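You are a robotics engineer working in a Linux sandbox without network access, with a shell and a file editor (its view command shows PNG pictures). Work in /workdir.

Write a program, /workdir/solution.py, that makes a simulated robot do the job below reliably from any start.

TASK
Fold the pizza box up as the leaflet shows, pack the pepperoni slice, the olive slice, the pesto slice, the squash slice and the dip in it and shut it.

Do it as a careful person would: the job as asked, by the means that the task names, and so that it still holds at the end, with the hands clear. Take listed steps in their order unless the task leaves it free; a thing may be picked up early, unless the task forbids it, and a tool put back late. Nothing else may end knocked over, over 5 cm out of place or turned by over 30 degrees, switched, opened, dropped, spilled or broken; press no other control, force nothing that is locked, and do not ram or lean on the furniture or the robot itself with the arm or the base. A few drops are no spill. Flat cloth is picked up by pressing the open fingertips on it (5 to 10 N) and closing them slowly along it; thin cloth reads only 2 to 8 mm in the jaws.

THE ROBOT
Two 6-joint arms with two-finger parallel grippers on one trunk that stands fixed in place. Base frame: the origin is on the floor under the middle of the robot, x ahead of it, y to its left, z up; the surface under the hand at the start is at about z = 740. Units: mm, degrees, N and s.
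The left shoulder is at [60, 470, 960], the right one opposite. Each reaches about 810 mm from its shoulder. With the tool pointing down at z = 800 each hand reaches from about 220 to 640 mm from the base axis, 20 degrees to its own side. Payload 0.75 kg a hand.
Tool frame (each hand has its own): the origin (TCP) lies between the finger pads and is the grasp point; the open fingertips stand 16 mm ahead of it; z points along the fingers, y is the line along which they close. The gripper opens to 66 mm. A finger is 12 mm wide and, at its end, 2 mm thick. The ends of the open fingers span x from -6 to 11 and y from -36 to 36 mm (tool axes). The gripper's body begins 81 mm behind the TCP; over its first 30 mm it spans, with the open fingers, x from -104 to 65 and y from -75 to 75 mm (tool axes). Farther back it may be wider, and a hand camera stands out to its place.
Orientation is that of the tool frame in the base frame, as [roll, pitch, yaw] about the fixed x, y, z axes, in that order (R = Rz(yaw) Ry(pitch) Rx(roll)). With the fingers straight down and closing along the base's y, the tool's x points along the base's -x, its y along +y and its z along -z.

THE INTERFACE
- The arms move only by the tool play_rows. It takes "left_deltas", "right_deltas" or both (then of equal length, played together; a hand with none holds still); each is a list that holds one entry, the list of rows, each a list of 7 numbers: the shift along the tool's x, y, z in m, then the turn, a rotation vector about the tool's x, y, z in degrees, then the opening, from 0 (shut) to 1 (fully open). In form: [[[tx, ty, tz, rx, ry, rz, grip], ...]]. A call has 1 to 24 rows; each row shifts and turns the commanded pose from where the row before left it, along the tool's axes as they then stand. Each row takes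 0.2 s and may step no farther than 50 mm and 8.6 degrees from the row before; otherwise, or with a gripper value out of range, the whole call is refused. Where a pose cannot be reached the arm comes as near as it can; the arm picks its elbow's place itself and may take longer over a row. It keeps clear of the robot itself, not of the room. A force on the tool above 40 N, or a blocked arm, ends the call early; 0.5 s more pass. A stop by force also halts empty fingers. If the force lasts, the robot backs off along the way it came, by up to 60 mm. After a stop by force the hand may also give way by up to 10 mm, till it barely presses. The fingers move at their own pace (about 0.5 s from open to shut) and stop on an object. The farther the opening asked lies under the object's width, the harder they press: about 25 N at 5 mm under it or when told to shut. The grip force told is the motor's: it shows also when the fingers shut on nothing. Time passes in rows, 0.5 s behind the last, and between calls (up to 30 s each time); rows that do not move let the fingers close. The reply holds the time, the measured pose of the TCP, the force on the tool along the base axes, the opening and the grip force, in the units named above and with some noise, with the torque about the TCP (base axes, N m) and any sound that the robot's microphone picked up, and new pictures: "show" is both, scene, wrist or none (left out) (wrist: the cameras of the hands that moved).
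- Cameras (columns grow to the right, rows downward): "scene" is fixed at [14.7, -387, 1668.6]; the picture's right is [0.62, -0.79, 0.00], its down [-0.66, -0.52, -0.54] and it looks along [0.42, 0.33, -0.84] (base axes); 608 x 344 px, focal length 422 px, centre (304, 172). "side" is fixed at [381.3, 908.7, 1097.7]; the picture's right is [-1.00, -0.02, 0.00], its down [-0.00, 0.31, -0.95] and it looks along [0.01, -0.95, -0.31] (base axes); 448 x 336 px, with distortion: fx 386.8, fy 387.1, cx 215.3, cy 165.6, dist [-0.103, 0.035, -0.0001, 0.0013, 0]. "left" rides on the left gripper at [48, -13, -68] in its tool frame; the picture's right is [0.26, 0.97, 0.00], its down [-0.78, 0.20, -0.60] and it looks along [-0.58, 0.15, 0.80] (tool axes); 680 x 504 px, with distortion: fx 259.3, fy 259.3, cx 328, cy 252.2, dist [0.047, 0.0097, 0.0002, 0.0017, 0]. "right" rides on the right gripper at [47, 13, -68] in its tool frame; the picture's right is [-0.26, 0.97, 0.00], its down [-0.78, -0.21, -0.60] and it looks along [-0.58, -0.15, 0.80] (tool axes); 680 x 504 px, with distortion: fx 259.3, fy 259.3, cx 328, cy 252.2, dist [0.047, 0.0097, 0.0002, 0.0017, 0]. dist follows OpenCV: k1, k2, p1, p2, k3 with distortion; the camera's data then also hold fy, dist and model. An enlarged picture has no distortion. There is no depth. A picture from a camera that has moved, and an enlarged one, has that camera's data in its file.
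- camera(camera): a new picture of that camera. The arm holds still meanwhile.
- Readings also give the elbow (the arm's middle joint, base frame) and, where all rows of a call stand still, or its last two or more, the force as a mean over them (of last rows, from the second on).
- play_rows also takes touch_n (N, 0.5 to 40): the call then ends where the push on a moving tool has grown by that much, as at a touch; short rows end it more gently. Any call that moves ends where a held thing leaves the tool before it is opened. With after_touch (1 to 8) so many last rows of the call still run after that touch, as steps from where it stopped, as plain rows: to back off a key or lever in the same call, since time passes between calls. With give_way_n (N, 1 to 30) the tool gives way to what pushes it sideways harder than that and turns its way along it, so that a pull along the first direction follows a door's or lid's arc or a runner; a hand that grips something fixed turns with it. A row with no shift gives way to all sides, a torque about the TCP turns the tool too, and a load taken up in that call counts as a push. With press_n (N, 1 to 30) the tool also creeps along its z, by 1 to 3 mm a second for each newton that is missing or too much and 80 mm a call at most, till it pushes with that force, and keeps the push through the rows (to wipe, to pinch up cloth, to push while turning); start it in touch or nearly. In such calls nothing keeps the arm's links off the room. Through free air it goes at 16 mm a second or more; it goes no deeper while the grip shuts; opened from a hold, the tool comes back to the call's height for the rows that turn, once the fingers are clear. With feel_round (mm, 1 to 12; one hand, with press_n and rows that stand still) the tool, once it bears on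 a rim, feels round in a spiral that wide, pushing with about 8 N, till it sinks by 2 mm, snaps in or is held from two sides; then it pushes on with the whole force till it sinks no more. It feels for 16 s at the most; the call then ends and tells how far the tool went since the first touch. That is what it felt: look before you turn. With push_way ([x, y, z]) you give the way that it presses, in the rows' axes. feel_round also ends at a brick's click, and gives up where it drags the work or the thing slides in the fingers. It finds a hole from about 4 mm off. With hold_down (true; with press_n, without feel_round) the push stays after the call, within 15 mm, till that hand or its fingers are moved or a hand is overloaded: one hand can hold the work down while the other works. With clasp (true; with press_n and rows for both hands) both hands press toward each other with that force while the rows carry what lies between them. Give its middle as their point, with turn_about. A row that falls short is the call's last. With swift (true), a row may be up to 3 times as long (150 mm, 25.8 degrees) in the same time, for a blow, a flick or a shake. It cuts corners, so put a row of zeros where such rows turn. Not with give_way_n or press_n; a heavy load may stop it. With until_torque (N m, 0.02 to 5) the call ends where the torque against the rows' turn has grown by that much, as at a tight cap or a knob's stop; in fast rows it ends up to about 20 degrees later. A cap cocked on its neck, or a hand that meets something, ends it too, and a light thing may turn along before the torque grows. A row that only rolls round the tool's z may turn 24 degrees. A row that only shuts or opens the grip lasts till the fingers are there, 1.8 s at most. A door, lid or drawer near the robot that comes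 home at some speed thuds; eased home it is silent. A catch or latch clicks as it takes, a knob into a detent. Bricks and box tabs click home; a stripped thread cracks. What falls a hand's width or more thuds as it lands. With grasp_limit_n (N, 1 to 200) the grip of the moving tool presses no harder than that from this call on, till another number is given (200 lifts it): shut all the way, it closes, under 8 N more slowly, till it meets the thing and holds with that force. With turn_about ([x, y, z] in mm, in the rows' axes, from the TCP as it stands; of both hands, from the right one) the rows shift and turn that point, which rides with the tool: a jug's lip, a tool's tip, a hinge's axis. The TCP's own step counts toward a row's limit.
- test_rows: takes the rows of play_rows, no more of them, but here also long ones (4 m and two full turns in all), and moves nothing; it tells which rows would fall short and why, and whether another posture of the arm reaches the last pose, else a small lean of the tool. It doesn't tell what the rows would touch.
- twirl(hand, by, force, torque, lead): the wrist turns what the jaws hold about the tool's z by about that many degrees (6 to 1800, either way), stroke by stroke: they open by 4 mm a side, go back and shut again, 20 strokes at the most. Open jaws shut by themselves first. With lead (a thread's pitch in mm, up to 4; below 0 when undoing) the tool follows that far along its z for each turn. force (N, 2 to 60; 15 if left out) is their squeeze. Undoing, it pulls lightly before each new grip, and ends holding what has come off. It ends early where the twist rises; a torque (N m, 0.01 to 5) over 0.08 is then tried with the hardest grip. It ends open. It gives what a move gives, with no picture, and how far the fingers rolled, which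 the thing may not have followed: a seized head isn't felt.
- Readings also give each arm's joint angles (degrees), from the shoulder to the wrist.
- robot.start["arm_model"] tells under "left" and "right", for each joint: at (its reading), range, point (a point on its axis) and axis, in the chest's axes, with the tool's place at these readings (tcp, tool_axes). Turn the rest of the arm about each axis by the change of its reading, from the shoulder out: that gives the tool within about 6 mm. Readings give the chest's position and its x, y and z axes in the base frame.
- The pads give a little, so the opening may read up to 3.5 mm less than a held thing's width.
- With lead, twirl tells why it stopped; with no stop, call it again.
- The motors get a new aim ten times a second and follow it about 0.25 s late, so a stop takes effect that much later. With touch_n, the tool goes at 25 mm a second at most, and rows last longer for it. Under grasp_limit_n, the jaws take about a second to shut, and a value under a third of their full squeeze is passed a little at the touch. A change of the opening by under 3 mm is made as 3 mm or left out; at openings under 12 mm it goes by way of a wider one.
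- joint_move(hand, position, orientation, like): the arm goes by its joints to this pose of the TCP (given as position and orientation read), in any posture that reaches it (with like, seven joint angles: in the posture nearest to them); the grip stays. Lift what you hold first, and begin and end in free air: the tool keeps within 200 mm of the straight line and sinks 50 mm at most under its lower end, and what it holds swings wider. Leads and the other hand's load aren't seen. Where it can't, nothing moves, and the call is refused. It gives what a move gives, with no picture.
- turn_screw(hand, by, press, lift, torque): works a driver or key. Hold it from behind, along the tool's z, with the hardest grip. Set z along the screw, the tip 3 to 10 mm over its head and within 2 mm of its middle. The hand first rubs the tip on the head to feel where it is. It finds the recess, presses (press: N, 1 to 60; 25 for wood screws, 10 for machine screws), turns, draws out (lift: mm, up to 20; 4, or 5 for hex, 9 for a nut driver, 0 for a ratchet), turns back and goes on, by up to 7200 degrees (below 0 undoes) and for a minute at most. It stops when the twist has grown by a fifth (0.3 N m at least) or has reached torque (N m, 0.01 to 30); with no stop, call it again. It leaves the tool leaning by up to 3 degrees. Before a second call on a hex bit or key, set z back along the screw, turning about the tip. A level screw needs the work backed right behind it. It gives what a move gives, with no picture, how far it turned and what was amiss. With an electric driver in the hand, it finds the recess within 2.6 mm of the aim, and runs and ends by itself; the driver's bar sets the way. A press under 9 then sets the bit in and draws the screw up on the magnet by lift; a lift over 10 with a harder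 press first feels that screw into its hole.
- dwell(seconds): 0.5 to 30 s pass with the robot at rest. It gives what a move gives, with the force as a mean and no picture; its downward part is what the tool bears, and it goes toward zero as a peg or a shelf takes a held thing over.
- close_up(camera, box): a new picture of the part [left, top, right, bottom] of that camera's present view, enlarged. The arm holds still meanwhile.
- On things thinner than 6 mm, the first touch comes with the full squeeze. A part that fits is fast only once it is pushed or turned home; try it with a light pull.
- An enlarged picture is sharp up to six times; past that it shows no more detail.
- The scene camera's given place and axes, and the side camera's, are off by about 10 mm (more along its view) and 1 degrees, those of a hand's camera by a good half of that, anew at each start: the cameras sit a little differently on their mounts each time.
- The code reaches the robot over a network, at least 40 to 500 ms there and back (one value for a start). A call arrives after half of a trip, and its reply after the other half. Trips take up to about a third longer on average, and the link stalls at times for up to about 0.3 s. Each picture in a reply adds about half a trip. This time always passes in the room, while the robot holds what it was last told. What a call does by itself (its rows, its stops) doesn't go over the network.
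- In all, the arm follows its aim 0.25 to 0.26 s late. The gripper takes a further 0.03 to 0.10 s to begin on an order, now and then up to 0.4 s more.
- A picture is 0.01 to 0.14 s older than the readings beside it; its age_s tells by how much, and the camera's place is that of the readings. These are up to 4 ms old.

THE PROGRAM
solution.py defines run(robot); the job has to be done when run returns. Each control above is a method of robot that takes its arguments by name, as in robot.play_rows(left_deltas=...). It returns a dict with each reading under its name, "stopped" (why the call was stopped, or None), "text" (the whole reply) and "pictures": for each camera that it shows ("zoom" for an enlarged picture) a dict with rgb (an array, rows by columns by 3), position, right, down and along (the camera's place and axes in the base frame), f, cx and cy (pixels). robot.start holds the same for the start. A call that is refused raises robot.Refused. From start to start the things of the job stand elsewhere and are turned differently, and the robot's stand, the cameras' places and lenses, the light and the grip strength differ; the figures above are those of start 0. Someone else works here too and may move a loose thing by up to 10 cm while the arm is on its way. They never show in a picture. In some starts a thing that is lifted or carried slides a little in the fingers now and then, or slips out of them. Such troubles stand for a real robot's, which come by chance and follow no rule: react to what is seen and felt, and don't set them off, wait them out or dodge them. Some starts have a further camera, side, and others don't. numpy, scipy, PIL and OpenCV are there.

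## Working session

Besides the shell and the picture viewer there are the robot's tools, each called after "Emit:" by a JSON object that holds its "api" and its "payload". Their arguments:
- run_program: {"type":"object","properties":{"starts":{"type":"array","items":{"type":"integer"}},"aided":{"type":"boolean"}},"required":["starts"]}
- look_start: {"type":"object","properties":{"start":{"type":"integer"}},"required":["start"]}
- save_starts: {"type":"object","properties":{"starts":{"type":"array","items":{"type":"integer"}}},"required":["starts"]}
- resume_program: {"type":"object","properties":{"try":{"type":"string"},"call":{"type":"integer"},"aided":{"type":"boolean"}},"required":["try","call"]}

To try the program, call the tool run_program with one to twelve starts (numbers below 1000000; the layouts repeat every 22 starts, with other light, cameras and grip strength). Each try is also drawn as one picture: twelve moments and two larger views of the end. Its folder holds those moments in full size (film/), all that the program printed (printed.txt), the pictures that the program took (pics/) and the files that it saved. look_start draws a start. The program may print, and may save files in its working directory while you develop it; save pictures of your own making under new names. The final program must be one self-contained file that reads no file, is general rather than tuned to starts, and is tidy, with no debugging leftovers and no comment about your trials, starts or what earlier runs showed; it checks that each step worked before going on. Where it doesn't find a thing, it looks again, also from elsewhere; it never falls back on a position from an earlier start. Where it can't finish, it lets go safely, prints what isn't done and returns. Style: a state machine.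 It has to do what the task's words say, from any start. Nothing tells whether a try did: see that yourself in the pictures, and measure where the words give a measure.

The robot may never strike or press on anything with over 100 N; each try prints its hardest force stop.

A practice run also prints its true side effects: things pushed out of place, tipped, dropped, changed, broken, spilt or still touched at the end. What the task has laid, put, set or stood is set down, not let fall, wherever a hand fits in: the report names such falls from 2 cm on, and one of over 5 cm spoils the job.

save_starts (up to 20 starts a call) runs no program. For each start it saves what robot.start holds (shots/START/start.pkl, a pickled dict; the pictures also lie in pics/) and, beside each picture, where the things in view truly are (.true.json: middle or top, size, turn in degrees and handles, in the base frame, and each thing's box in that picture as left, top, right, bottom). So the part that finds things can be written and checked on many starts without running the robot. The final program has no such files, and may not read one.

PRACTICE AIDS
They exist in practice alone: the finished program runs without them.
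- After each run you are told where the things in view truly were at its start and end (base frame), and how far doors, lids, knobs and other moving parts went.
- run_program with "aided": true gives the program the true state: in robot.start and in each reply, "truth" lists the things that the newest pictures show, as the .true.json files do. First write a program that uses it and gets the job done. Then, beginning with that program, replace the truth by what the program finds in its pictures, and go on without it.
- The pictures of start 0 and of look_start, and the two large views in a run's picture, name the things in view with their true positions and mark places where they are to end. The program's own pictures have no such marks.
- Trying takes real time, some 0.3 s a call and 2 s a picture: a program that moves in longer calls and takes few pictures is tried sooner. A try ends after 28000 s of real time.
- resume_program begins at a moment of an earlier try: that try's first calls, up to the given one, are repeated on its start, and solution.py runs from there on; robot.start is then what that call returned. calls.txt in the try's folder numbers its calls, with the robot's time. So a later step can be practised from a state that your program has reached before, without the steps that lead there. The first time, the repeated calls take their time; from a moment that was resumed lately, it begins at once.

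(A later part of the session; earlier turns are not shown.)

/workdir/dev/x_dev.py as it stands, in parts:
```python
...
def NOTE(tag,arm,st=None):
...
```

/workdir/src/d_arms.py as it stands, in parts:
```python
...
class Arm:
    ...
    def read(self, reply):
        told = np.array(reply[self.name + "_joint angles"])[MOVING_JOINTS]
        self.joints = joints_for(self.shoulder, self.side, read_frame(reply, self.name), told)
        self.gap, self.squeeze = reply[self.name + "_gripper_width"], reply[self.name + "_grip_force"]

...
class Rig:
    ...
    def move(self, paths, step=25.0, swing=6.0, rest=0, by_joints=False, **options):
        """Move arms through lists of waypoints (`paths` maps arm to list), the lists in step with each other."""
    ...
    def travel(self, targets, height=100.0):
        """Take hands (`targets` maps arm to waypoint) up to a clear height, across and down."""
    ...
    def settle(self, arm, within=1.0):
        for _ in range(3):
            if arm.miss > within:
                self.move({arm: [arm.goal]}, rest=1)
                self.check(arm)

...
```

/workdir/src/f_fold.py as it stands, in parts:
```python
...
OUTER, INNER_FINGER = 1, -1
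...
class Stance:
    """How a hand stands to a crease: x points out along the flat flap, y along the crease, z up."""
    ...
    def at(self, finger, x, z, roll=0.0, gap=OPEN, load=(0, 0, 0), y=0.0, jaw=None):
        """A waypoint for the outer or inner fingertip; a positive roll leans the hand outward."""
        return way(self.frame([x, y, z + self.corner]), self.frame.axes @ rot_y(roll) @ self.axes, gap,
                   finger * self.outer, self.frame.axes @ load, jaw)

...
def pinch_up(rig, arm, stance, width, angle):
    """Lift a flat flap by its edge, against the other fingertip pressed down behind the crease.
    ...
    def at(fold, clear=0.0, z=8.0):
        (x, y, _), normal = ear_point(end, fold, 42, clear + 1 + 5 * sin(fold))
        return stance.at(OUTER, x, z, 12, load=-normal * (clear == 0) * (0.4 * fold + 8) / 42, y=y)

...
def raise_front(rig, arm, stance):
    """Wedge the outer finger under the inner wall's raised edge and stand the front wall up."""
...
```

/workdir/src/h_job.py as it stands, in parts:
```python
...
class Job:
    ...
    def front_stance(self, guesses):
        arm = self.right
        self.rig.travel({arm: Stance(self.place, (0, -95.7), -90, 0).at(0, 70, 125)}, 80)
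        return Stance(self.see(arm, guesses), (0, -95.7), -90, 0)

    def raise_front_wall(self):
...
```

```bash
cd /workdir; cat src/f_fold.py src/h_job.py; cat dev/build.py dev/x_dev.py
```

```text
# ----------------------------------------------------------------- folding

OUTER, INNER_FINGER = 1, -1
HOLD_N, PINCH_N = 18.0, 18.0
CREASE_STIFFNESS = 2.0  # N mm per degree, of a crease as long as the box


class Stance:
    """How a hand stands to a crease: x points out along the flat flap, y along the crease, z up."""

    def __init__(self, box, point, outward, facing, pitch=0.0):
        self.frame = box @ Frame(rot_z(outward), [*point, 0])
        facing = wrap(facing - outward)
        self.axes, self.outer = hand_axes(facing, facing + 180, pitch), -np.sign(facing)
        self.corner = 5 * abs(sin(pitch))

    def at(self, finger, x, z, roll=0.0, gap=OPEN, load=(0, 0, 0), y=0.0, jaw=None):
        """A waypoint for the outer or inner fingertip; a positive roll leans the hand outward."""
        return way(self.frame([x, y, z + self.corner]), self.frame.axes @ rot_y(roll) @ self.axes, gap,
                   finger * self.outer, self.frame.axes @ load, jaw)

    def tip(self, arm, finger):
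        return self.frame.inverse(arm.tip(finger * self.outer)) - [0, 0, self.corner]


def away(arm):
    """The facing that turns a hand's bulky side away from the other hand."""
    return -90.0 * arm.side


def pinch_up(rig, arm, stance, width, angle):
    """Lift a flat flap by its edge, against the other fingertip pressed down behind the crease.

    The outer fingertip starts on the table; the hand rolls its weight onto the inner one while it closes.
    """
    table, down = -CARD / 2, np.array([0, 0, -1.0])
    path = [stance.at(OUTER, width + 3.5, table, 3.5), stance.at(OUTER, width + 3.5, table, 3.5, load=4 * down),
            stance.at(OUTER, width, table, 3.5, load=4 * down), stance.at(OUTER, width, table, 3.5, load=PINCH_N * down)]
    for k in range(1, 8):
        roll, jaw = 3.5 - 0.55 * k, OPEN - 2.4 * k
        gap = max(jaw, 58)
        path.append(stance.at(OUTER, width - 1, max(table, CARD / 2 - gap * sin(roll)), roll, gap, PINCH_N * down, jaw=jaw))
    rig.move({arm: path}, step=6, rest=1, grasp_limit_n=10)
    NOTE("scan", arm, stance)
    back, gap = arm.gap - width, arm.gap
    if arm.squeeze > 3:
        path = []
        for fold in np.arange(4.0, angle + 1, 4.0):
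            x, z = back + width * cos(fold), width * sin(fold)
            roll = -np.degrees(np.arctan2(z, x))
            path.append(stance.at(INNER_FINGER, -back, CARD / 2, roll, np.hypot(x, z), 13 * down, jaw=gap - 10))
        rig.move({arm: path}, grasp_limit_n=5)
        NOTE("pinch", arm, stance)
    rig.move({arm: [stance.at(INNER_FINGER, -back, CARD / 2, roll, gap, jaw=arm.goal.jaw),
                    stance.at(INNER_FINGER, -back, 4, roll), stance.at(INNER_FINGER, -back, 35, roll / 2)]}, step=15, swing=8)


def push_arc(stance, width, roll, fold, loaded=True):
    """The waypoint at which the outer finger holds a flap at this angle."""
    face, radius = 82.0 - roll, width - 16
    along, normal = np.array([cos(fold), 0, sin(fold)]), np.array([-sin(fold), 0, cos(fold)])
    if fold < face:
        under = min((width * sin(fold) + CARD / 2) / sin(face), 4 + 12 * fold / face)
        tip, radius = width * along - under * np.array([cos(face), 0, sin(face)]), width
    else:
        tip = radius * along - CARD / 2 * normal
    load = CREASE_STIFFNESS * (0.4 * fold + 8) / radius * normal - 3 * max(0, 1 - fold / face) * along
    return stance.at(OUTER, tip[0], tip[2], roll, load=load * loaded)


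def push_over(rig, arm, stance, width, roll, start, deepest, linger=0):
    """Get a fingertip under a raised flap and fold it over; returns how far it went."""
    first = push_arc(stance, width, roll, start, loaded=False)
    x, _, z = stance.frame.inverse(first.contact) - [0, 0, stance.corner]
    on_table = np.array([0, 0, -3.0 * (z < 1)])
    outside = max(x, width * cos(start) - (width * sin(start) - z) * sin(roll)) + 10
    rig.move({arm: [stance.at(OUTER, outside, z + 30, roll)]}, step=30, swing=8)
    path = [stance.at(OUTER, outside, z, roll, load=on_table), stance.at(OUTER, x + 2, z, roll, load=on_table)]
    path += [push_arc(stance, width, roll, fold) for fold in np.linspace(start, deepest, int((deepest - start) / 8) + 2)]
    rig.move({arm: path}, step=8, rest=1)
    if linger:
        rig.take(rig.robot.dwell(seconds=linger))
    x, _, z = stance.tip(arm, OUTER)
    reached = np.degrees(np.arctan2(z, x)) + np.degrees(CARD / 2 / np.hypot(x, z))
    NOTE("over %.0f" % reached, arm, stance)
    path = [push_arc(stance, width, roll, fold, fold > 100) for fold in np.linspace(deepest, 80, 5)[1:]]
    rig.move({arm: path + [stance.at(OUTER, 20, width, roll), stance.at(OUTER, 25, width + 20, roll)]})
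    return reached


def ear_point(end, fold, radius, off):
    """A point beside an ear, and the ear's outer normal; `end` is the sign of y toward which it sticks out."""
    along, normal = np.array([-sin(fold), end * cos(fold), 0]), np.array([cos(fold), end * sin(fold), 0])
    return radius * along + off * normal, normal


def start_ear(rig, arm, stance, end, start):
    """Push an ear round with the outer fingertip, low down so that its wall stays upright."""
    def at(fold, clear=0.0, z=8.0):
        (x, y, _), normal = ear_point(end, fold, 42, clear + 1 + 5 * sin(fold))
        return stance.at(OUTER, x, z, 12, load=-normal * (clear == 0) * (0.4 * fold + 8) / 42, y=y)

    path = [at(start, 10, 65), at(start, 10)] + [at(fold) for fold in np.linspace(start, 115, 9)[1:]]
    for k in range(0, len(path), 2):
        rig.move({arm: path[k:k + 2]}, step=12)
        NOTE("ear1", arm, stance)
    rig.move({arm: [at(80, 1), at(50, 8), at(45, 8, 65)]}, step=20)


def wrap_ear(rig, arm, stance, end, start, final_gap, linger):
    """Sweep the inner finger round a half-folded ear, then squeeze the ear against its wall."""
    radius, height = 38.0, 22.0

    def at(fold, clear=0.0, z=height):
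        (x, y, _), normal = ear_point(end, fold, radius, clear + np.interp(fold, [100, 165], [11, 1]))
        gap = np.clip(8 - x, 30 if fold < 100 else 16, OPEN)
        return stance.at(INNER_FINGER, x, z, 0, gap, -normal * (clear == 0) * (0.4 * fold + 8) / radius, y)

    path = [at(start, 10, 70), at(start, 10)] + [at(fold) for fold in np.linspace(start, 150, 7)[1:]]
    for k in range(0, len(path), 2):
        rig.move({arm: path[k:k + 2]}, step=12)
        NOTE("ear2", arm, stance)
    rig.move({arm: [stance.at(OUTER, CARD / 2, height, 0, final_gap, y=-end * radius)]}, step=12, rest=int(linger * 5),
             grasp_limit_n=12)
    NOTE("ear", arm, stance)
    rig.move({arm: [at(135), at(110, 0.1), at(85, 2), at(75, 4), at(75, 4, 70)]}, step=15)


def raise_front(rig, arm, stance):
    """Wedge the outer finger under the inner wall's raised edge and stand the front wall up."""
    roll, table = 35, -CARD / 2
    rig.move({arm: [stance.at(OUTER, 118, 25, roll)]}, step=30, swing=8)
    path = [stance.at(OUTER, 118, table, roll, load=(0, 0, -3)), stance.at(OUTER, 100, table, roll, load=(0, 0, -3)),
            stance.at(OUTER, 85, 2, roll, load=(-1, 0, 0)), stance.at(OUTER, 50, 6, roll, load=(-1, 0, 1))]
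    for fold in np.arange(20, 93, 12):
        normal = np.array([-sin(fold), 0, cos(fold)])
        path.append(stance.at(OUTER, 38 * cos(fold) + 1, 38 * sin(fold), np.interp(fold, [20, 92], [roll, 15]),
                              load=CREASE_STIFFNESS * (0.4 * fold + 8) / 38 * normal))
    rig.move({arm: path}, step=8, rest=1)
    NOTE("front", arm, stance)
    rig.move({arm: [stance.at(OUTER, 25, 30, 25), stance.at(OUTER, 50, 30, 30), stance.at(OUTER, 85, 70, 20),
                    stance.at(OUTER, 90, 115, 20)]})


def roll_inner_wall(rig, arm, stance, start):
    """Push the inner wall over the top and down with the inner finger, and squeeze it home."""
    def at(front, both, roll, clear=0.0, lift=0.0):
        x = 50.5 * cos(front) + 5.8 * cos(front + both / 2) + 28 * cos(front + both) + (1 + clear) * sin(front + both)
        z = 50.5 * sin(front) + 5.8 * sin(front + both / 2) + 28 * sin(front + both) - (1 + clear) * cos(front + both)
        normal = np.array([-sin(front + both), 0, cos(front + both)])
        gap = np.clip((5 - x) / cos(roll), 14, 66) if both > 80 else OPEN
        return stance.at(INNER_FINGER, x, z + lift, roll, gap, normal * (clear == 0) * (0.4 * both + 16) / 28)

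    path = [at(*start, 20, 25, 60), at(*start, 20, 25)]
    path += [at(*stage) for stage in ((70, 40, 20), (82, 58, 20), (90, 72, 20), (90, 90, 20), (90, 105, 18), (90, 120, 15),
                                      (90, 135, 12), (90, 150, 8), (90, 165, 4))]
    for k in range(0, len(path), 3):
        rig.move({arm: path[k:k + 3]}, step=10)
        NOTE("wrap", arm, stance)
    rig.move({arm: [stance.at(OUTER, CARD / 2, 20, 0, 8, jaw=0)]}, rest=6, grasp_limit_n=200)
    NOTE("home", arm, stance)
    rig.move({arm: [stance.at(0, -3, 20, 0, 30)] * 2 + [stance.at(0, -3, 80, 0, 30)]})


# ------------------------------------------------------------------ the job

BLANK_STATION = Frame(origin=[405, 70, FLOOR_Z])
BOX_STATION = Frame(origin=[395, -60, FLOOR_Z])
Flap = namedtuple("Flap", "point outward width facing pitch roll hold rest deepest station")
FLAPS = {
    "far side": Flap((91.3, 60), 0, 50.3, -90, (0, -18), 15, (-12, -55), 85, 141, (402, 70)),
    "near side": Flap((-91.3, 68), 180, 50.3, -90, (0, -8), 15, (12, -55), 85, 141, (422, 70)),
    "far wing": Flap((86.2, 285), 0, 44.1, -90, (0, -12), 15, (-15, 168), 90, 175, (398, -60)),
    "near wing": Flap((-86.2, 290), 180, 44.1, -90, (0, -4), 15, (0, 168), 90, 175, (412, -60)),
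    "lid flap": Flap((0, 329.5), 90, 43.0, 0, (0, 0), 25, (0, 168), 97, 178, (400, -60)),
}


class Job:
    """The steps of the job, with what is known of the box."""

    def __init__(self, robot):
        self.rig = Rig(robot)
        self.left, self.right = self.rig.left, self.rig.right
        scene = Picture(robot.start["pictures"]["scene"])
        self.place, self.angles = search_blank(scene), {}
        self.spring = 14.0

    # -- seeing

    def see(self, arm, guesses):
        """Update the box from a picture; `guesses` maps creases to the angles they may have.

        Returns the box's frame as this hand has to take it.
        """
        picture = self.rig.look(arm)
        loose = [name for name, panel in PANELS.items() if panel.parent in guesses]
        hinges = {**{name: 1.5 for name in self.angles}, **{name: 5.0 for name in loose}, **{name: 12.0 for name in guesses}}
        options = [{**self.angles, **dict(zip(guesses, angles))} for angles in product(*guesses.values())]
        fit = best_fit(fit_box(picture, self.place, angles, (0.3, 1.5), (3, 8), hinges, (24, 14, 8, 4, 3, 3))
                       for angles in options)
        SEEN(self, arm, picture, fit)
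        if not fit or len(fit.agree) < max(20, 0.35 * len(fit.expected)):
            raise Trouble("the box is not where it was")
        self.place, self.angles = fit.place, fit.angles
        return fit.seen

    # -- holding and moving the box

    def press_pose(self, arm, box, spot, height=0.0, load=(0, 0, 0)):
        facing, tilt = away(arm), 30.0 if arm is self.right else 20.0
        return way(box([*spot, CARD / 2 + 5 * sin(tilt) + height]), box.axes @ hand_axes(facing, -facing, tilt), load=load)

    def hold(self, arm, spot, force=HOLD_N):
        self.rig.travel({arm: self.press_pose(arm, self.place, spot, 60)})
        self.rig.move({arm: [self.press_pose(arm, self.place, spot, 6), self.press_pose(arm, self.place, spot),
                             self.press_pose(arm, self.place, spot, load=-force * UP)]}, step=15)
        NOTE("hold", arm)

    def let_go(self, arm):
        self.rig.move({arm: [raised(arm.goal, 0), raised(arm.goal, TABLE_Z + 70)]})

    def back_off(self, arm):
        self.let_go(arm)
        self.rig.move({arm: [way(arm.goal.tip + [0, -90 * arm.side, 30], arm.goal.axes)]}, step=40)

    def park(self, arm):
        self.rig.travel({arm: station(arm, *PARKED)})

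    def drag(self, arm, spot, goal):
        def there():
            return norm((goal.origin - self.place.origin) / [7, 15, 99]) < 1 and abs(goal.yaw - self.place.yaw) < 3

        for attempt in range(5):
            if attempt == 0 and there():
                return True
            self.rig.travel({arm: self.press_pose(arm, self.place, spot, 110)})
            self.see(arm, {})
            if there():
                return True
            shift = goal([*spot, 0]) - self.place([*spot, 0])
            self.hold(arm, spot, 10)
            load = 4.2 * shift / max(norm(shift), 10) - 10 * UP
            self.rig.move({arm: [self.press_pose(arm, self.place, spot, load=load), self.press_pose(arm, goal, spot, load=load)]},
                          step=10, swing=3, rest=1)
            axes = rot_z(self.place.yaw + wrap(Frame(arm.tcp.axes[:, [1, 0, 2]]).yaw - self.place.yaw, 180))
            self.place = Frame(axes, [*(arm.tip() - axes @ [*spot, 0])[:2], FLOOR_Z])
            self.rig.move({arm: [way(arm.tip() + UP * height, arm.goal.axes) for height in (0, 30)]})
        return False

    # -- steps

    def survey(self):
        rig, survey = self.rig, Survey([self.left, self.right], self.place)
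        rig.jump(self.right, station(self.right, *PARKED))
        rig.jump(self.left, station(self.left, *SURVEY[0]))
        for arm in (self.left, self.right):
            for view in SURVEY:
                rig.travel({arm: station(arm, *view)})
                survey.add(arm, arm.joints, rig.look(arm))
            self.park(arm)
        good = survey.finish()
        self.place = survey.place
        LOG(list(good.values()), self.left.offsets, self.right.offsets)
        return min(good.values()) >= 4

    def place_blank(self):
        return self.drag(self.left, (0, 60), BLANK_STATION)

    def fold_flap(self, name):
        rig, arm, flap = self.rig, self.left, FLAPS[name]

        def look(pitch, *angles):
            def stance(box):
                return Stance(box, flap.point, flap.outward, flap.facing, pitch)

            rig.travel({arm: stance(self.place).at(0, flap.width - 40, 80)}, 80)
            return stance(self.see(arm, {name: angles}))

        if not self.drag(self.left, (0, 60), Frame(origin=[*flap.station, FLOOR_Z])):
            return False
        for _ in range(4):
            near = look(flap.pitch[0], self.angles.get(name, 0) + 3)
            if self.angles[name] > 7:
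                break
            rig.travel({arm: near.at(OUTER, flap.width + 5, 15, 4)}, 0)
            rig.settle(arm)
            pinch_up(rig, arm, near, flap.width, 36)
        else:
            return False
        rig.travel({arm: Stance(self.place, flap.point, flap.outward, flap.facing, flap.pitch[1]).at(0, flap.width - 40, 80)}, 80)
        self.hold(self.right, flap.hold)
        near = look(flap.pitch[1], self.angles[name])
        for _ in range(3):
            start = self.angles[name]
            reached = push_over(rig, arm, near, flap.width, flap.roll, start, min(flap.deepest, flap.rest / 0.6 + self.spring), 8)
            near = look(flap.pitch[1], 0.6 * (reached - self.spring), start)
            if self.angles[name] > flap.rest - 5:
                break
        self.back_off(self.right)
        return self.angles[name] > flap.rest - 5

    def fold_ear(self, name):
        rig, side, end = self.rig, 1 if "far" in name else -1, 1 if "back" in name else -1
        arm, other = (self.left, self.right) if end > 0 else (self.right, self.left)

        def stance(box, height):
            u = 91.3 + height * cos(self.angles[PANELS[name].parent])
            return Stance(box, (side * u, end * 92.8), 90 - 90 * side, away(arm), 15 + 10 * (side > 0))

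        def look(*angles):
            rig.travel({arm: stance(self.place, 0).at(0, -25, 95)}, 80)
            return self.see(arm, {name: angles, PANELS[name].parent: [self.angles[PANELS[name].parent]]})

        if not other.goal.load.any():
            rig.travel({arm: stance(self.place, 0).at(0, -25, 95)}, 80)
            self.hold(other, (0, -end * 45))
        seen = look(self.angles.get(name, 0))
        if self.angles[name] < 35:
            start_ear(rig, arm, stance(seen, 8), end * side, self.angles[name])
            seen = look(55, self.angles[name])
        if self.angles[name] >= 35:
            wrap_ear(rig, arm, stance(seen, 22), end * side, self.angles[name], 15, 1)
            look(85, self.angles[name])
        return self.angles[name] > 78

    def front_stance(self, guesses):
        arm = self.right
        self.rig.travel({arm: Stance(self.place, (0, -95.7), -90, 0).at(0, 70, 125)}, 80)
        return Stance(self.see(arm, guesses), (0, -95.7), -90, 0)

    def raise_front_wall(self):
        rig, arm = self.rig, self.right
        near = self.front_stance({})
        edge = Stance(near.frame, (53.4, 0), 0, 90, -18)
        rig.travel({arm: edge.at(OUTER, 51.9 + 5, 15, 4)}, 0)
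        rig.settle(arm)
        if not pinch_up(rig, arm, edge, 51.9, 42):
            return False
        near = self.front_stance({"inner wall": [5], "wall top": [5]})
        raise_front(rig, arm, near)
        self.front_stance({"front wall": [45, 0], "inner wall": [8], "wall top": [8]})
        return self.angles["front wall"] > 30

    def tuck_inner_wall(self):
        near = self.front_stance({})
        roll_inner_wall(self.rig, self.right, near, (self.angles["front wall"], self.angles["inner wall"] + self.angles["wall top"]))
        self.angles.update({"front wall": 90, "wall top": 90, "inner wall": 90})
        self.front_stance({"front wall": [90]})
        self.let_go(self.left)
        return True

    def swap(self):
        self.back_off(self.right)
        return True


STATES = {
    "survey": (Job.survey,),
    "near side": (Job.fold_flap, "near side"),
    "far side": (Job.fold_flap, "far side"),
    "far back ear": (Job.fold_ear, "far back ear"),
    "near back ear": (Job.fold_ear, "near back ear"),
    "swap": (Job.swap,),
    "far front ear": (Job.fold_ear, "far front ear"),
    "near front ear": (Job.fold_ear, "near front ear"),
    "front wall": (Job.raise_front_wall,),
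    "inner wall": (Job.tuck_inner_wall,),
}


# usage: build.py [run[:start]/call] [from=state] [until=state] [tries=n] [extra=file]
import sys,glob,os,base64
o=dict(a.split('=') for a in sys.argv[1:] if '=' in a); ck=''
for a in sys.argv[1:]:
    if '=' not in a:
        r,c=a.split('/'); r,*st=r.split(':'); f=glob.glob(f'/workdir/runs/{int(r):03d}_*'+(f'start{st[0]}' if st else '')+f'/ck{int(c):03d}.pkl')[0]; ck=base64.b64encode(open(f,'rb').read()).decode(); print(f)
s=''.join(open(f'/workdir/src/{n}').read() for n in sorted(os.listdir('/workdir/src')) if n.endswith('.py') and n[0]<'z')
s+=open('/workdir/dev/x_dev.py').read()+f"\nCKPT={ck!r}; FROM={o.get('from')!r}; UNTIL={o.get('until')!r}; TRIES={o.get('tries',2)}\n"
if 'extra' in o: s+=open('/workdir/dev/'+o['extra']).read()
compile(s,'s','exec'); open('/workdir/solution.py','w').write(s)
import pickle, io, base64, zlib, time, traceback
np.set_printoptions(precision=1,suppress=True,linewidth=200)
TRUTH={}; DEV={'n':0,'t':0,'k':0}
LOGF=open('log.txt','w')
def LOG(*a): print('[%d]'%DEV['n'],*a,file=LOGF,flush=True)
def short(n): return n.replace('pizza box ','').replace('left','near').replace('right','far').replace('lid wing','wing')
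def abbr(n): return ''.join(w[0] for w in n.split()) if ' ' in n else n
def tang(fresh=True): return ' '.join('%s=%.0f'%(abbr(n),t['now']) for n,t in TRUTH.items() if abs(t.get('now',0))>.6 and (not fresh or t['_n']==DEV['tn']))
def tbox():
    t=TRUTH.get('pizza box'); return (t['centre'][:2],t['yaw'],t['tilt']) if t else None
class Spy:
    def __init__(s,r): s.r=r; s.start=r.start; s.Refused=r.Refused; s.note(r.start)
    def note(s,r):
        if r.get('truth'): DEV['tn']=DEV['n']
        for t in r.get('truth',[]): TRUTH[short(t['name'])]=dict(t,_n=DEV['n'])
        DEV.update({h:np.array(r[h+'_ft_force']).round() for h in('left','right') if h+'_ft_force' in r})
        DEV['t']=r.get('time_s',DEV['t']); DEV.setdefault('tn',0)
    def __getattr__(s,k):
        def f(**kw):
            r=getattr(s.r,k)(**kw); DEV['n']+=1; s.note(r)
            x=[l for l in r['text'].split('\n') if l and not l.startswith(('time_s','left_','right_','chest','left joints','right joints'))]
            if k=='play_rows' and x: LOG('  TEXT',x)
            return r
        return f
def NOTE(tag,arm,st=None):
    if st is None: LOG(' ',tag,arm.tip(),'miss',arm.tip()-arm.goal.tip,'gap',arm.gap,arm.squeeze,'F',DEV[arm.name],'|',tang()); return
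    LOG(' ',tag,'o',st.tip(arm,1),'i',st.tip(arm,-1),'miss',st.frame.axes.T@(arm.tip()-arm.goal.tip),'gap',arm.gap,arm.squeeze,'F',DEV[arm.name],'|',tang())
def SEEN(job,arm,p,fit):
    DEV['k']+=1
    img=np.ascontiguousarray(p.rgb.clip(0,255).astype(np.uint8))
    pickle.dump((p.frame.axes,p.frame.origin,arm.mount.axes,arm.mount.origin,arm.gap,job.place.axes,job.place.origin,job.angles,{k:dict(v) for k,v in TRUTH.items()}),open('v%03d.pkl'%DEV['n'],'wb'))
    if fit:
        pts=p.frame.inverse(fit.seen(rim_points(fit.angles)))
        for (x,y),z in zip(p.project(pts),pts[:,2]):
            if z>15 and abs(x)<2000 and abs(y)<2000: cv2.circle(img,(int(round(x)),int(round(y))),1,(0,255,0),-1)
        LOG(' see',arm.name[0],len(fit.agree),len(fit.expected),fit.place.origin[:2],'%.1f'%fit.place.yaw,' '.join('%s=%.0f'%(abbr(n),a) for n,a in fit.angles.items()),'| T',tbox(),tang())
    cv2.imwrite('v%03d.jpg'%DEV['n'],img[...,::-1])
class P(pickle.Pickler):
    def persistent_id(s,o):
        if isinstance(o,Spy): return 'robot'
        if isinstance(o,type) and globals().get(o.__name__) is o and o.__module__==Frame.__module__: return o.__name__
def run(robot):
    spy=Spy(robot); names=list(STATES)
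    if CKPT:
        class U(pickle.Unpickler):
            def persistent_load(s,k): return spy if k=='robot' else globals()[k]
        job,state,DEV['n'],T=U(io.BytesIO(base64.b64decode(CKPT))).load(); TRUTH.update(T); i=names.index(FROM or state)
    else: job=Job(spy); i=0
    tries=0
    while i<len(names):
        n=names[i]; P(open('ck%03d.pkl'%DEV['n'],'wb')).dump((job,n,DEV['n'],TRUTH)); LOG('STATE',n,'t=%.0f'%DEV['t'])
        try: ok=STATES[n][0](job,*STATES[n][1:])
        except Exception as e: LOG([(f.name,f.lineno) for f in traceback.extract_tb(e.__traceback__)],repr(e)[:200]); print('EXC',n,repr(e)[:200]); break
        LOG('END',n,ok,tang(False),tbox())
        if ok:
            i+=1; tries=0
            if n==UNTIL: break
        else:
            tries+=1
            if tries>=TRIES: print('FAILED',n); break
    if i<len(names): P(open('ck%03d.pkl'%DEV['n'],'wb')).dump((job,names[i],DEV['n'],TRUTH))
    LOG('lag',job.left.lag.T.round(2).tolist(),job.right.lag.T.round(2).tolist())
    print('calls',DEV['n'],tang(False))
```

```bash
cd /workdir; tail -30 runs/023_start8/log.txt | cut -c1-260; ls runs/023_start8 | head -50; cat dev/off.py; cat dev/mock.py
```

```text
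[239]   ear2 o [16.3 26.8 20.5] i [-14.   27.2  20.2] miss [ 8.1 -4.3 -1.6] gap 30.3 0.0 F [-17. -14.   3.] | ffe=157 nbe=86 fbe=84 ns=81 fs=74
[240]   ear o [ 3.1 37.  17.9] i [-12.4  37.1  17.9] miss [ 2.  -1.  -4.1] gap 15.5 0.6 F [-17. -16.   3.] | ffe=167 nbe=86 fbe=84 ns=81 fs=78
[243]  see r 103 103 [401.6  64.1] -0.3 fs=78 ns=79 fbe=87 ffe=92 nbe=91 nfe=0 | T ([404.0, 65.0], 0.0, 0) ffe=90 nbe=86 fbe=84 ns=81 fs=78
[243] END far front ear True ffe=90 nbe=86 fbe=84 ns=81 fs=78 nfe=-8 ([404.0, 65.0], 0.0, 0)
[243] STATE near front ear t=546
[245]  see r 77 77 [401.1  64.9] -0.3 fs=78 ns=81 fbe=87 ffe=90 nbe=91 nfe=-8 | T ([404.0, 65.0], 0.0, 0) nbe=86 fbe=84 ns=81 fs=78 nfe=-8
[246]   ear1 o [14.6 41.3  9.5] i [-49.6  41.8  23.1] miss [-1.   1.3  1.4] gap 65.6 0.1 F [2. 2. 5.] | nbe=86 fbe=84 ns=81 fs=78 nfe=-8
[247]   ear1 o [-13.5  38.8   8.8] i [-77.7  38.6  22.3] miss [ 0.4 -1.1  0.7] gap 65.6 1.0 F [-7. -9.  3.] | nbe=86 fbe=84 ns=83 fs=78 nfe=24
[248]   ear1 o [-29.5  28.2   8.1] i [-93.7  28.   21.7] miss [ 1.6 -0.8 -0. ] gap 65.6 0.5 F [-8. -9.  3.] | ffe=90 nbe=86 fbe=84 ns=84 nfe=54
[249]   ear1 o [-43.3   8.9   8.7] i [-107.5    9.4   22.3] miss [-1.9 -0.9  0.6] gap 65.6 0.0 F [ -8. -10.   3.] | ffe=90 nbe=86 fbe=84 ns=84 nfe=88
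[250]   ear1 o [-39.7 -16.5   8.6] i [-103.7  -16.5   22.4] miss [ 1.  -3.7  0.7] gap 65.5 0.2 F [ -7. -12.   4.] | ffe=90 nbe=86 fbe=84 ns=82 nfe=141
[253]  see r 67 69 [400.4  65. ] -0.3 fs=78 ns=77 fbe=87 ffe=90 nbe=91 nfe=71 | T ([404.0, 65.0], 0.0, 0) nbe=85 fbe=84 ns=76 fs=78 nfe=72
[254]   ear2 o [ 8.6 31.4 24.1] i [-29.1  31.5  24. ] miss [ 0.4 -0.6  2.1] gap 37.7 0.1 F [2. 2. 3.] | nbe=85 fbe=84 ns=76 fs=78 nfe=72
[255]   ear2 o [10.9  3.5 22.9] i [-37.    3.5  23.3] miss [ 2.5 -2.4  1.1] gap 47.9 0.0 F [ -7. -10.   2.] | nbe=85 fbe=84 ns=76 fs=78 nfe=95
[256]   ear2 o [ 13.7 -18.   23.4] i [-30.3 -18.2  23.4] miss [ 5.5 -3.1  1.4] gap 44.0 0.2 F [ -6. -11.   2.] | nbe=85 fbe=84 ns=76 fs=78 nfe=130
[257]   ear2 o [ 16.8 -33.9  22.1] i [-12.8 -34.3  21.9] miss [ 9.  -2.9  0. ] gap 29.6 1.0 F [ -5. -10.   3.] | nbe=85 fbe=84 ns=75 fs=78 nfe=163
[258]   ear o [  1.1 -37.2  22.3] i [-13.2 -37.1  22.3] miss [0.6 0.8 0.3] gap 14.3 0.4 F [ -7. -12.   2.] | nbe=84 fbe=84 ns=81 fs=78 nfe=167
[261]  see r 67 67 [400.5  65.3] -0.3 fs=78 ns=81 fbe=87 ffe=90 nbe=91 nfe=91 | T ([404.0, 65.0], 0.0, 0) nbe=84 fbe=84 ns=80 fs=78 nfe=92
[261] END near front ear True ffe=90 nbe=84 fbe=84 ns=80 fs=78 nfe=92 ([404.0, 65.0], 0.0, 0)
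[261] STATE front wall t=577
[263]  see r 51 51 [401.6  66.4] -0.3 fs=78 ns=81 fbe=87 ffe=90 nbe=91 nfe=91 | T ([404.0, 65.0], 0.0, 0) ffe=90 nbe=84 fbe=84 ns=80 fs=78
[267]   scan o [51.6 -0.3 -0.3] i [-5.2  0.6 -0.1] miss [ 1.3  0.1 -1.2] gap 56.8 8.4 F [ -8. -13.  24.] | ffe=90 wt=1 iw=1 nbe=84 fbe=84 ns=80 nfe=92
[268]   pinch o [38.   0.3 32.1] i [-5.4  0.2  0.5] miss [-1.2  0.2 -1.2] gap 53.7 3.9 F [-10. -16.  21.] | ffe=90 wt=17 iw=26 nbe=84 fbe=84 ns=80 nfe=102
[269] END front wall False ffe=90 wt=2 iw=8 nbe=84 fbe=84 ns=80 fs=78 nfe=92 ([404.0, 65.0], 0.0, 0)
[269] STATE front wall t=597
[271]  see r 43 53 [401.6  66. ] -0.3 fs=78 ns=81 fbe=87 ffe=90 nbe=91 nfe=91 | T ([404.0, 65.0], 0.0, 0) ffe=90 wt=2 iw=8 nbe=84 fbe=84 ns=80 fs=78
[276]   scan o [49.3 -1.  -0.8] i [-4.9  0.7 -0.4] miss [ 0.3 -0.2 -1.7] gap 54.2 8.0 F [-1. -2. 19.] | ffe=90 wt=3 iw=8 nbe=84 fbe=84 ns=80 nfe=92
[277]   pinch o [37.4 -0.2 29.4] i [-2.5  1.5  0.2] miss [-1.3  0.6 -2.7] gap 49.5 3.5 F [ -9. -11.  19.] | ffe=90 wt=14 iw=36 nbe=84 fbe=84 ns=85 nfe=100
[278] END front wall False ffe=90 wt=3 iw=14 nbe=84 fbe=84 ns=85 fs=78 nfe=92 ([404.0, 65.0], 0.0, 0)
[278] lag [[-0.12, -0.89, -0.54, 0.26, 0.1, -0.18], [0.09, 0.72, 0.34, 0.13, 0.2, 0.13]] [[-0.23, -1.11, -0.05, -0.16, -0.43, 0.25], [0.08, 0.64, 0.34, 0.14, 0.09, 0.2]]
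calls.txt
ck181.pkl
ck202.pkl
ck220.pkl
ck222.pkl
ck243.pkl
ck261.pkl
ck269.pkl
ck278.pkl
film
film.png
log.txt
pics
printed.txt
solution.py
v186.jpg
v186.pkl
v194.jpg
v194.pkl
v202.jpg
v202.pkl
v204.jpg
v204.pkl
v212.jpg
v212.pkl
v220.jpg
v220.pkl
v227.jpg
v227.pkl
v235.jpg
v235.pkl
v243.jpg
v243.pkl
v245.jpg
v245.pkl
v253.jpg
v253.pkl
v261.jpg
v261.pkl
v263.jpg
v263.pkl
v271.jpg
v271.pkl
import pickle,sys,glob,json,time
from PIL import Image
import os
exec(''.join(open(f'/workdir/src/{n}').read() for n in sorted(os.listdir('/workdir/src')) if n.endswith('.py') and n[0]<'z'))
np.set_printoptions(precision=1,suppress=True,linewidth=200)
def rundir(n,st=None): return glob.glob(f'/workdir/runs/{int(n):03d}_*'+(f'start{st}' if st is not None else ''))[0]
def picdata(f):
    d=json.load(open(f[:-4]+'.json')); d['rgb']=np.array(Image.open(f).convert('RGB')); return d
def start_of(n): return pickle.load(open(f'/workdir/shots/{n}/start.pkl','rb'))
def overlay(p,frame,angles={},col=(0,255,0),img=None):
    img=np.ascontiguousarray(p.rgb.clip(0,255).astype(np.uint8)) if img is None else img
    pts=p.frame.inverse(frame(rim_points(angles)))
    for (x,y),z in zip(p.project(pts),pts[:,2]):
        if z>15 and abs(x)<2000 and abs(y)<2000: cv2.circle(img,(int(round(x)),int(round(y))),1,col,-1)
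    return img
def sheet(ims,cols,w,fn='/tmp/m.png'):
    ims=[cv2.resize(im,(w,int(im.shape[0]*w/im.shape[1])),interpolation=cv2.INTER_AREA) for im in ims]
    h=max(i.shape[0] for i in ims); rows=(len(ims)+cols-1)//cols; W=np.zeros((rows*h,cols*w,3),np.uint8)
    for k,i in enumerate(ims): W[k//cols*h:k//cols*h+i.shape[0],k%cols*w:k%cols*w+w]=i
    Image.fromarray(W).save(fn)
exec(open('off.py').read())
import itertools
def NOTE(*a): pass
def SEEN(*a): pass
s=start_of(8)
class R:
    start=s
    class Refused(Exception): pass
BODY=np.array([[x,y,z] for x,Y in((-104,25),(-60,25),(-25,75),(0,75),(25,75),(65,75),(65,0)) for y in(-Y,0,Y) for z in(-81,-111)],float)
BOXP=np.array([[x,y,z] for x in np.linspace(-104,65,8) for y in np.linspace(-75,75,7) for z in(-81,-111,-150)],float)
stat={}
def rec(k,v,mx=True):
    d=stat.setdefault(cur,{}); d[k]=(max if mx else min)(d.get(k,v),v)
aim0=Arm.aim
def aim(self,t):
    p=aim0(self,t); self.joints=self.wanted; self.gap=max(t.jaw,56 if t.load[2]<-15 and t.jaw<60 else 0); self.squeeze=10
    rec('miss',norm(self.tip()-t.tip)); rec('reach'+self.name[0],norm(self.tcp([0,0,-WRIST_TO_TCP])-self.shoulder)); rec('q6',abs(self.wanted[5])); rec('q5',abs(self.wanted[4]),False)
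    b=self.tcp(BODY); rec('xmin',b[:,0].min(),False); rec('xmax',b[:,0].max()); rec('zmin',b[:,2].min()-740,False)
    o=job.left if self is job.right else job.right
    q=o.tcp.inverse(self.tcp(BOXP)); d=np.linalg.norm(np.maximum(0,np.maximum([-104,-75,-150]-q,q-[65,75,-81])),axis=1).min(); rec('hands',d,False)
    return p
Arm.aim=aim
def play(self,poses,rest,options):
    n=len(next(iter(poses.values())))-1+rest; d=stat.setdefault(cur,{}); d['rows']=d.get('rows',0)+n
    for a,p in poses.items(): a.command=p[-1][0]
    return {'text':''}
Rig.play=play; Arm.learn=lambda s:None
def see(self,arm,guesses):
    self.angles.update({k:v[0] for k,v in guesses.items()}); return self.place
Job.see=see
job=Job(R); cur='init'
for a in(job.left,job.right): w=station(a,*PARKED); a.wanted=a.solve(w); a.aim(w)
job.place=corrected(BLANK_STATION,[0,0,float(sys.argv[3]) if len(sys.argv)>3 else 0,float(sys.argv[1]),float(sys.argv[2]),0])
if os.path.exists('mock_x.py'): exec(open('mock_x.py').read())
for cur in list(STATES)[2:]:
    ok=STATES[cur][0](job,*STATES[cur][1:]); print('%-15s'%cur,ok,' '.join('%s=%.0f'%kv for kv in stat.get(cur,{}).items()))
```

View /workdir/runs/023_start8/film.png

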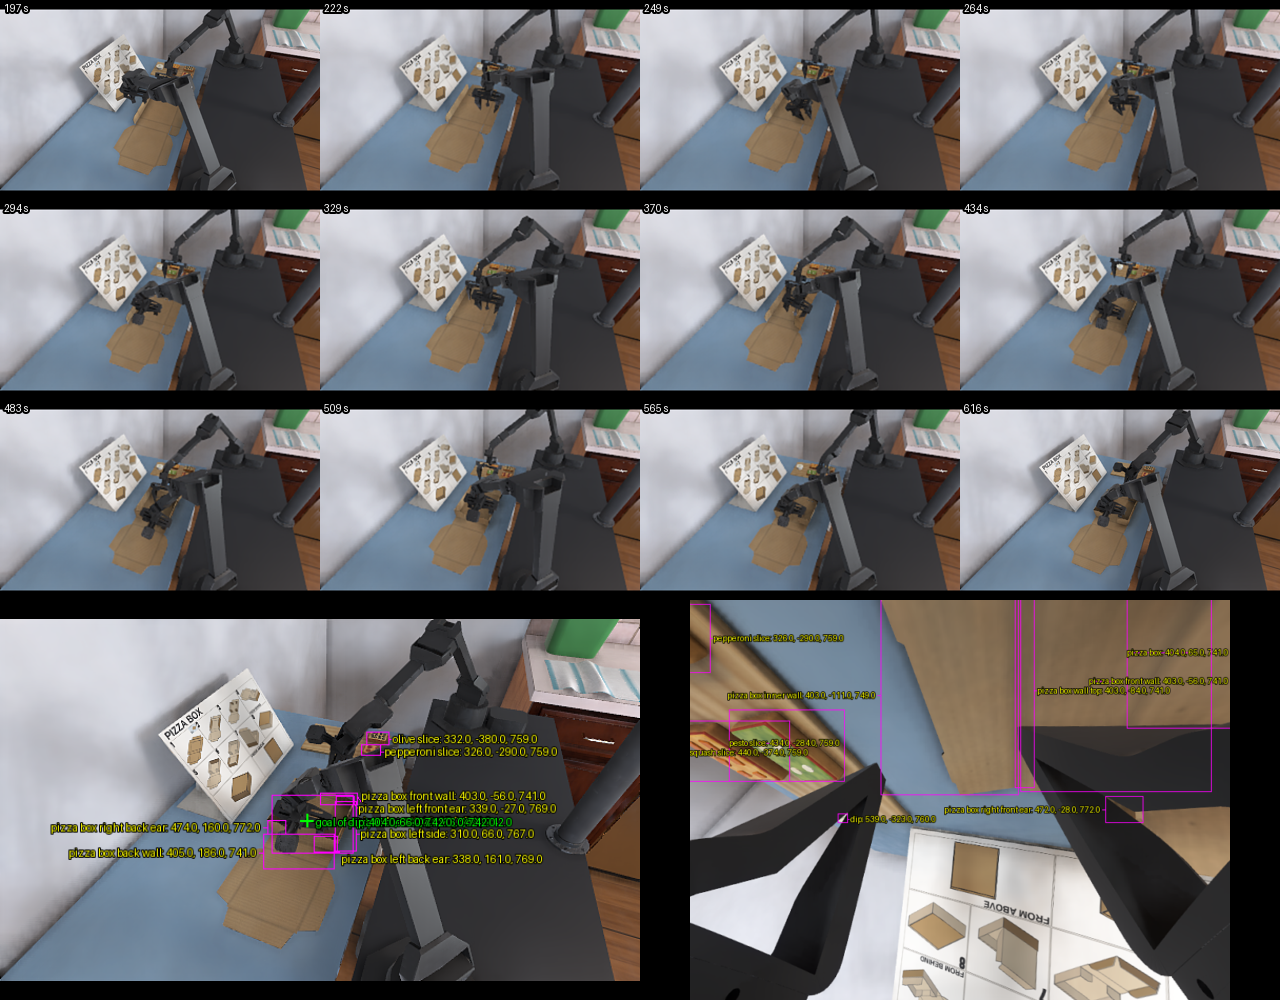

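View /workdir/runs/023_start8/v271.jpg

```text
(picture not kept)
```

```bash
cd /workdir; python3 - <<'E'
s=open('src/h_job.py').read()
a=s.index("    def raise_front_wall(self):"); b=s.index("    def tuck_inner_wall")
s=s[:a]+'''    def raise_front_wall(self):
        rig, arm = self.rig, self.right
        near = self.front_stance({})
        for _ in range(4):
            if self.angles.get("inner wall", 0) + self.angles.get("wall top", 0) > 7:
                break
            edge = Stance(near.frame, (53.4, 0), 0, 90, -18)
            rig.travel({arm: edge.at(OUTER, 51.9 + 5, 15, 4)}, 0)
            rig.settle(arm)
            pinch_up(rig, arm, edge, 51.9, 42)
            near = self.front_stance({"inner wall": [7], "wall top": [2]})
        else:
            return False
        raise_front(rig, arm, near)
        self.front_stance({"front wall": [45, 0], "inner wall": [8], "wall top": [3]})
        return self.angles["front wall"] > 30

'''+s[b:]
open('src/h_job.py','w').write(s)
s=open('src/f_fold.py').read()
s=s.replace('''    rig.move({arm: path}, step=8, rest=1)
    NOTE("front", arm, stance)
''','''    for k in range(0, len(path), 2):
        rig.move({arm: path[k:k + 2]}, step=8)
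        NOTE("front", arm, stance)
''')
open('src/f_fold.py','w').write(s)
E
cd dev; python3 build.py 23/261 tries=1
```

```text
/workdir/runs/023_start8/ck261.pkl
```

Emit:
{"api": "resume_program", "payload": {"try": "023_start8", "call": 261, "aided": true}}

```text
start 8: the program ran to its end; ended at 640 s after 31 calls; force stops 0; side effects: none; picture: runs/024_start8/film.png
truly, at the start (base frame, mm): pizza box middle [355.0, 49.0, 741.0], turned 3.0 degrees; pepperoni slice middle [326.0, -290.0, 759.0], turned -89.0 degrees; pizza box inside top [355.0, 50.0, 742.0], turned 3.0 degrees; olive slice middle [332.0, -380.0, 759.0], turned -88.0 degrees; pesto slice middle [434.0, -284.0, 759.0], turned -84.0 degrees; squash slice middle [440.0, -374.0, 759.0], turned -88.0 degrees; dip middle [539.0, -323.0, 760.0], turned -87.0 degrees; pizza box left front ear middle [245.0, -78.0, 741.0], turned to -0.0 degrees (shut 90.0, open 0.0); pizza box front wall middle [361.0, -72.0, 741.0], turned to -0.0 degrees (shut 90.0, open 0.0); pizza box left side middle [239.0, 44.0, 741.0], turned to 0.0 degrees (shut 90.0, open 0.0); pizza box wall top middle [362.0, -100.0, 741.0], turned to -0.0 degrees (shut 90.0, open 0.0); pizza box inner wall middle [363.0, -128.0, 741.0], turned to -0.0 degrees (shut 90.0, open 0.0); pizza box right front ear middle [477.0, -68.0, 741.0], turned to -0.0 degrees (shut 90.0, open 0.0); pizza box right side middle [472.0, 54.0, 741.0], turned to 0.0 degrees (shut 90.0, open 0.0); pizza box left back ear middle [234.0, 164.0, 741.0], turned to 0.0 degrees (shut 90.0, open 0.0); pizza box back wall middle [350.0, 170.0, 741.0], turned to -0.0 degrees (shut 90.0, open 0.0)
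truly, at the end (base frame, mm): pizza box middle [405.0, 66.0, 741.0], turned 0.0 degrees; pepperoni slice middle [326.0, -290.0, 759.0], turned -89.0 degrees; pizza box inside top [405.0, 67.0, 742.0], turned 0.0 degrees; olive slice middle [332.0, -380.0, 759.0], turned -88.0 degrees; pesto slice middle [434.0, -284.0, 759.0], turned -84.0 degrees; squash slice middle [440.0, -374.0, 759.0], turned -88.0 degrees; dip middle [539.0, -323.0, 760.0], turned -87.0 degrees; pizza box left back ear middle [331.0, 162.0, 774.0], turned to 83.4 degrees (shut 90.0, open 0.0); pizza box right back ear middle [482.0, 161.0, 775.0], turned to 83.3 degrees (shut 90.0, open 0.0); pizza box back wall middle [405.0, 187.0, 741.0], turned to 0.0 degrees (shut 90.0, open 0.0); pizza box wall top middle [404.0, -53.0, 786.0], turned to 84.7 degrees (shut 90.0, open 0.0); pizza box inner wall middle [404.0, -29.0, 800.0], turned to 8.4 degrees (shut 90.0, open 0.0); pizza box left side middle [305.0, 66.0, 765.0], turned to 69.8 degrees (shut 90.0, open 0.0); pizza box right side middle [507.0, 65.0, 764.0], turned to 65.6 degrees (shut 90.0, open 0.0); pizza box front wall middle [404.0, -43.0, 763.0], turned to 58.8 degrees (shut 90.0, open 0.0); pizza box right front ear middle [480.0, -23.0, 776.0], turned to 98.5 degrees (shut 90.0, open 0.0)
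truly, parts that move: pizza box left front ear turns from 90 (shut) to 0 (open) degrees: -0 at the start, -8 to 171.8 on the way, 162.8 at the end; pizza box front wall turns from 90 (shut) to 0 (open) degrees: -0 at the start, -0.1 to 117.1 on the way, 58.8 at the end; pizza box left side turns from 90 (shut) to 0 (open) degrees: 0 at the start, 0 to 86 on the way, 69.8 at the end; pizza box wall top turns from 90 (shut) to 0 (open) degrees: -0 at the start, -0 to 151.5 on the way, 84.7 at the end; pizza box inner wall turns from 90 (shut) to 0 (open) degrees: -0 at the start, -0 to 23.2 on the way, 8.4 at the end; pizza box right front ear turns from 90 (shut) to 0 (open) degrees: -0 at the start, -3.8 to 171.8 on the way, 98.5 at the end; pizza box right side turns from 90 (shut) to 0 (open) degrees: 0 at the start, 0 to 84.7 on the way, 65.6 at the end; pizza box left back ear turns from 90 (shut) to 0 (open) degrees: 0 at the start, -8 to 166.7 on the way, 83.4 at the end
calls 292 nbe=83 fbe=83 nfe=163 ns=70 fs=66 fw=59 wt=85 iw=8 ffe=98
```

```bash
cd /workdir; cat runs/024_start8/log.txt | cut -c1-240; ls runs/024_start8/film
```

```text
[261] STATE front wall t=578
[263]  see r 52 52 [401.7  66.2] -0.3 fs=78 ns=81 fbe=87 ffe=90 nbe=91 nfe=91 | T ([404.0, 65.0], 0.0, 0) nbe=84 fbe=84 ns=80 fs=78 ffe=90
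[267]   scan o [51.3  0.   0. ] i [-5.3  1.5  0.1] miss [ 1.1  0.7 -1. ] gap 56.6 8.1 F [ -8. -13.  21.] | nbe=84 fbe=84 nfe=92 ns=80 wt=2 iw=1 ffe=90
[268]   pinch o [38.2  0.4 32.2] i [-4.7  0.7  0.7] miss [-0.8  0.6 -1.1] gap 53.2 3.9 F [-11. -16.  20.] | nbe=84 fbe=84 nfe=102 ns=80 wt=19 iw=23 ffe=90
[271]  see r 51 52 [402.  66.] -0.3 fs=78 ns=81 fbe=87 ffe=90 nbe=91 nfe=91 iw=10 wt=1 | T ([404.0, 65.0], 0.0, 0) nbe=84 fbe=84 ns=80 fs=78 wt=4 iw=6 ffe=90
[273]   front o [112.7   5.7  -0.3] i [58.5  8.6 37.1] miss [12.6  7.2  0.3] gap 66.0 0.1 F [-13. -17.  18.] | nbe=84 fbe=84 ns=80 fs=78 wt=4 iw=6 ffe=90
[274]   front o [53.   1.   5.6] i [-1.2  1.1 43.2] miss [ 2.9  1.  -0.5] gap 66.0 0.1 F [ -8. -10.   3.] | nbe=84 fbe=84 nfe=91 ns=80 fw=14 wt=14 iw=17 ffe=90
[275]   front o [38.9  3.8 18.4] i [-17.4   4.7  52.9] miss [ 5.6  4.2 -1.8] gap 66.0 0.1 F [-10. -11.   2.] | nbe=84 fbe=84 nfe=91 ns=80 fw=33 wt=9 iw=10 ffe=90
[276]   front o [26.   3.8 31.3] i [-33.7   4.1  59.4] miss [ 3.8  4.  -0.1] gap 66.0 0.1 F [ -9. -13.   2.] | nbe=84 fbe=84 nfe=91 ns=80 fw=54 wt=7 iw=9 ffe=90
[277]   front o [ 9.1  3.6 37.6] i [-53.4   3.8  58.7] miss [1.6 3.7 0.3] gap 66.0 0.1 F [-10. -16.   3.] | nbe=84 fbe=84 nfe=91 ns=80 fw=77 wt=7 iw=9 ffe=90
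[278]   front o [ 0.4  3.1 38.1] i [-63.2   3.1  55.5] miss [0.8 3.1 0.3] gap 66.0 0.0 F [ -8. -16.   2.] | nbe=84 fbe=84 nfe=92 ns=80 fw=91 wt=7 iw=9 ffe=91
[281]  see r 45 46 [401.9  66.5] -0.3 fs=78 ns=81 fbe=87 ffe=90 nbe=91 nfe=91 iw=10 wt=5 fw=44 | T ([404.0, 65.0], 0.0, 0) nbe=84 fbe=84 ns=80 fs=78 fw=44 wt=6 iw=9 ffe=90
[281] END front wall True nbe=84 fbe=84 nfe=92 ns=80 fs=78 fw=44 wt=6 iw=9 ffe=90 ([404.0, 65.0], 0.0, 0)
[281] STATE inner wall t=617
[283]  see r 47 47 [401.8  66.7] -0.3 fs=78 ns=81 fbe=87 ffe=90 nbe=91 nfe=91 iw=10 wt=5 fw=44 | T ([404.0, 65.0], 0.0, 0) nbe=84 fbe=84 ns=80 fs=78 fw=44 wt=6 iw=9 ffe=90
[284]   wrap o [71.1 -1.7 57.3] i [ 8.9 -1.5 79.5] miss [ 0.3 -1.6 -0.2] gap 66.0 0.0 F [-7. -9.  2.] | nbe=84 fbe=84 nfe=92 ns=80 fw=80 wt=8 iw=10 ffe=90
[285]   wrap o [12.8 -0.6 41.6] i [-38.1  -0.5  60.2] miss [ 0.9 -0.5  2. ] gap 54.2 0.5 F [ -8. -10.   5.] | nbe=84 fbe=84 nfe=154 ns=72 fw=113 wt=19 iw=20 ffe=150
[286]   wrap o [ 0.4  0.2 38.5] i [-37.8   0.5  48.1] miss [-8.2  0.4 13. ] gap 39.4 3.9 F [-6. -3. 11.] | nbe=83 fbe=84 nfe=158 ns=69 fw=117 wt=40 iw=20 ffe=158
[287]   wrap o [ 6.9  0.3 32.3] i [-24.3   0.5  34.9] miss [-4.2  0.4  9.8] gap 31.3 1.7 F [-5. -1.  8.] | nbe=83 fbe=84 nfe=172 ns=66 fw=106 wt=117 iw=14 ffe=172
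[288]   home o [ 7.   4.  26.5] i [-6.9  4.  26.5] miss [3.2 4.  6.5] gap 13.9 30.1 F [-13. -20.  10.] | nbe=83 fbe=84 nfe=163 ns=68 fw=81 wt=152 iw=6 ffe=162
[291]  see r 34 34 [403.8  66.4] -0.2 fs=78 ns=81 fbe=87 ffe=90 nbe=91 nfe=91 iw=90 wt=90 fw=108 | T ([405.0, 66.0], 0.0, 0) nbe=83 fbe=84 nfe=163 ns=68 fs=66 fw=79 wt=145 iw=12
[292] END inner wall True nbe=83 fbe=83 nfe=163 ns=70 fs=66 fw=59 wt=85 iw=8 ffe=98 ([405.0, 66.0], 0.0, 0)
[292] lag [[-0.12, -0.89, -0.54, 0.26, 0.1, -0.18], [0.09, 0.72, 0.34, 0.13, 0.2, 0.13]] [[0.09, -0.82, -0.52, 0.04, -0.03, 0.14], [0.06, 0.64, 0.35, 0.12, 0.1, 0.14]]
00_438s.png
01_463s.png
02_463s.png
03_488s.png
04_513s.png
05_541s.png
06_541s.png
07_570s.png
08_602s.png
09_635s.png
10_635s.png
11_640s.png
```

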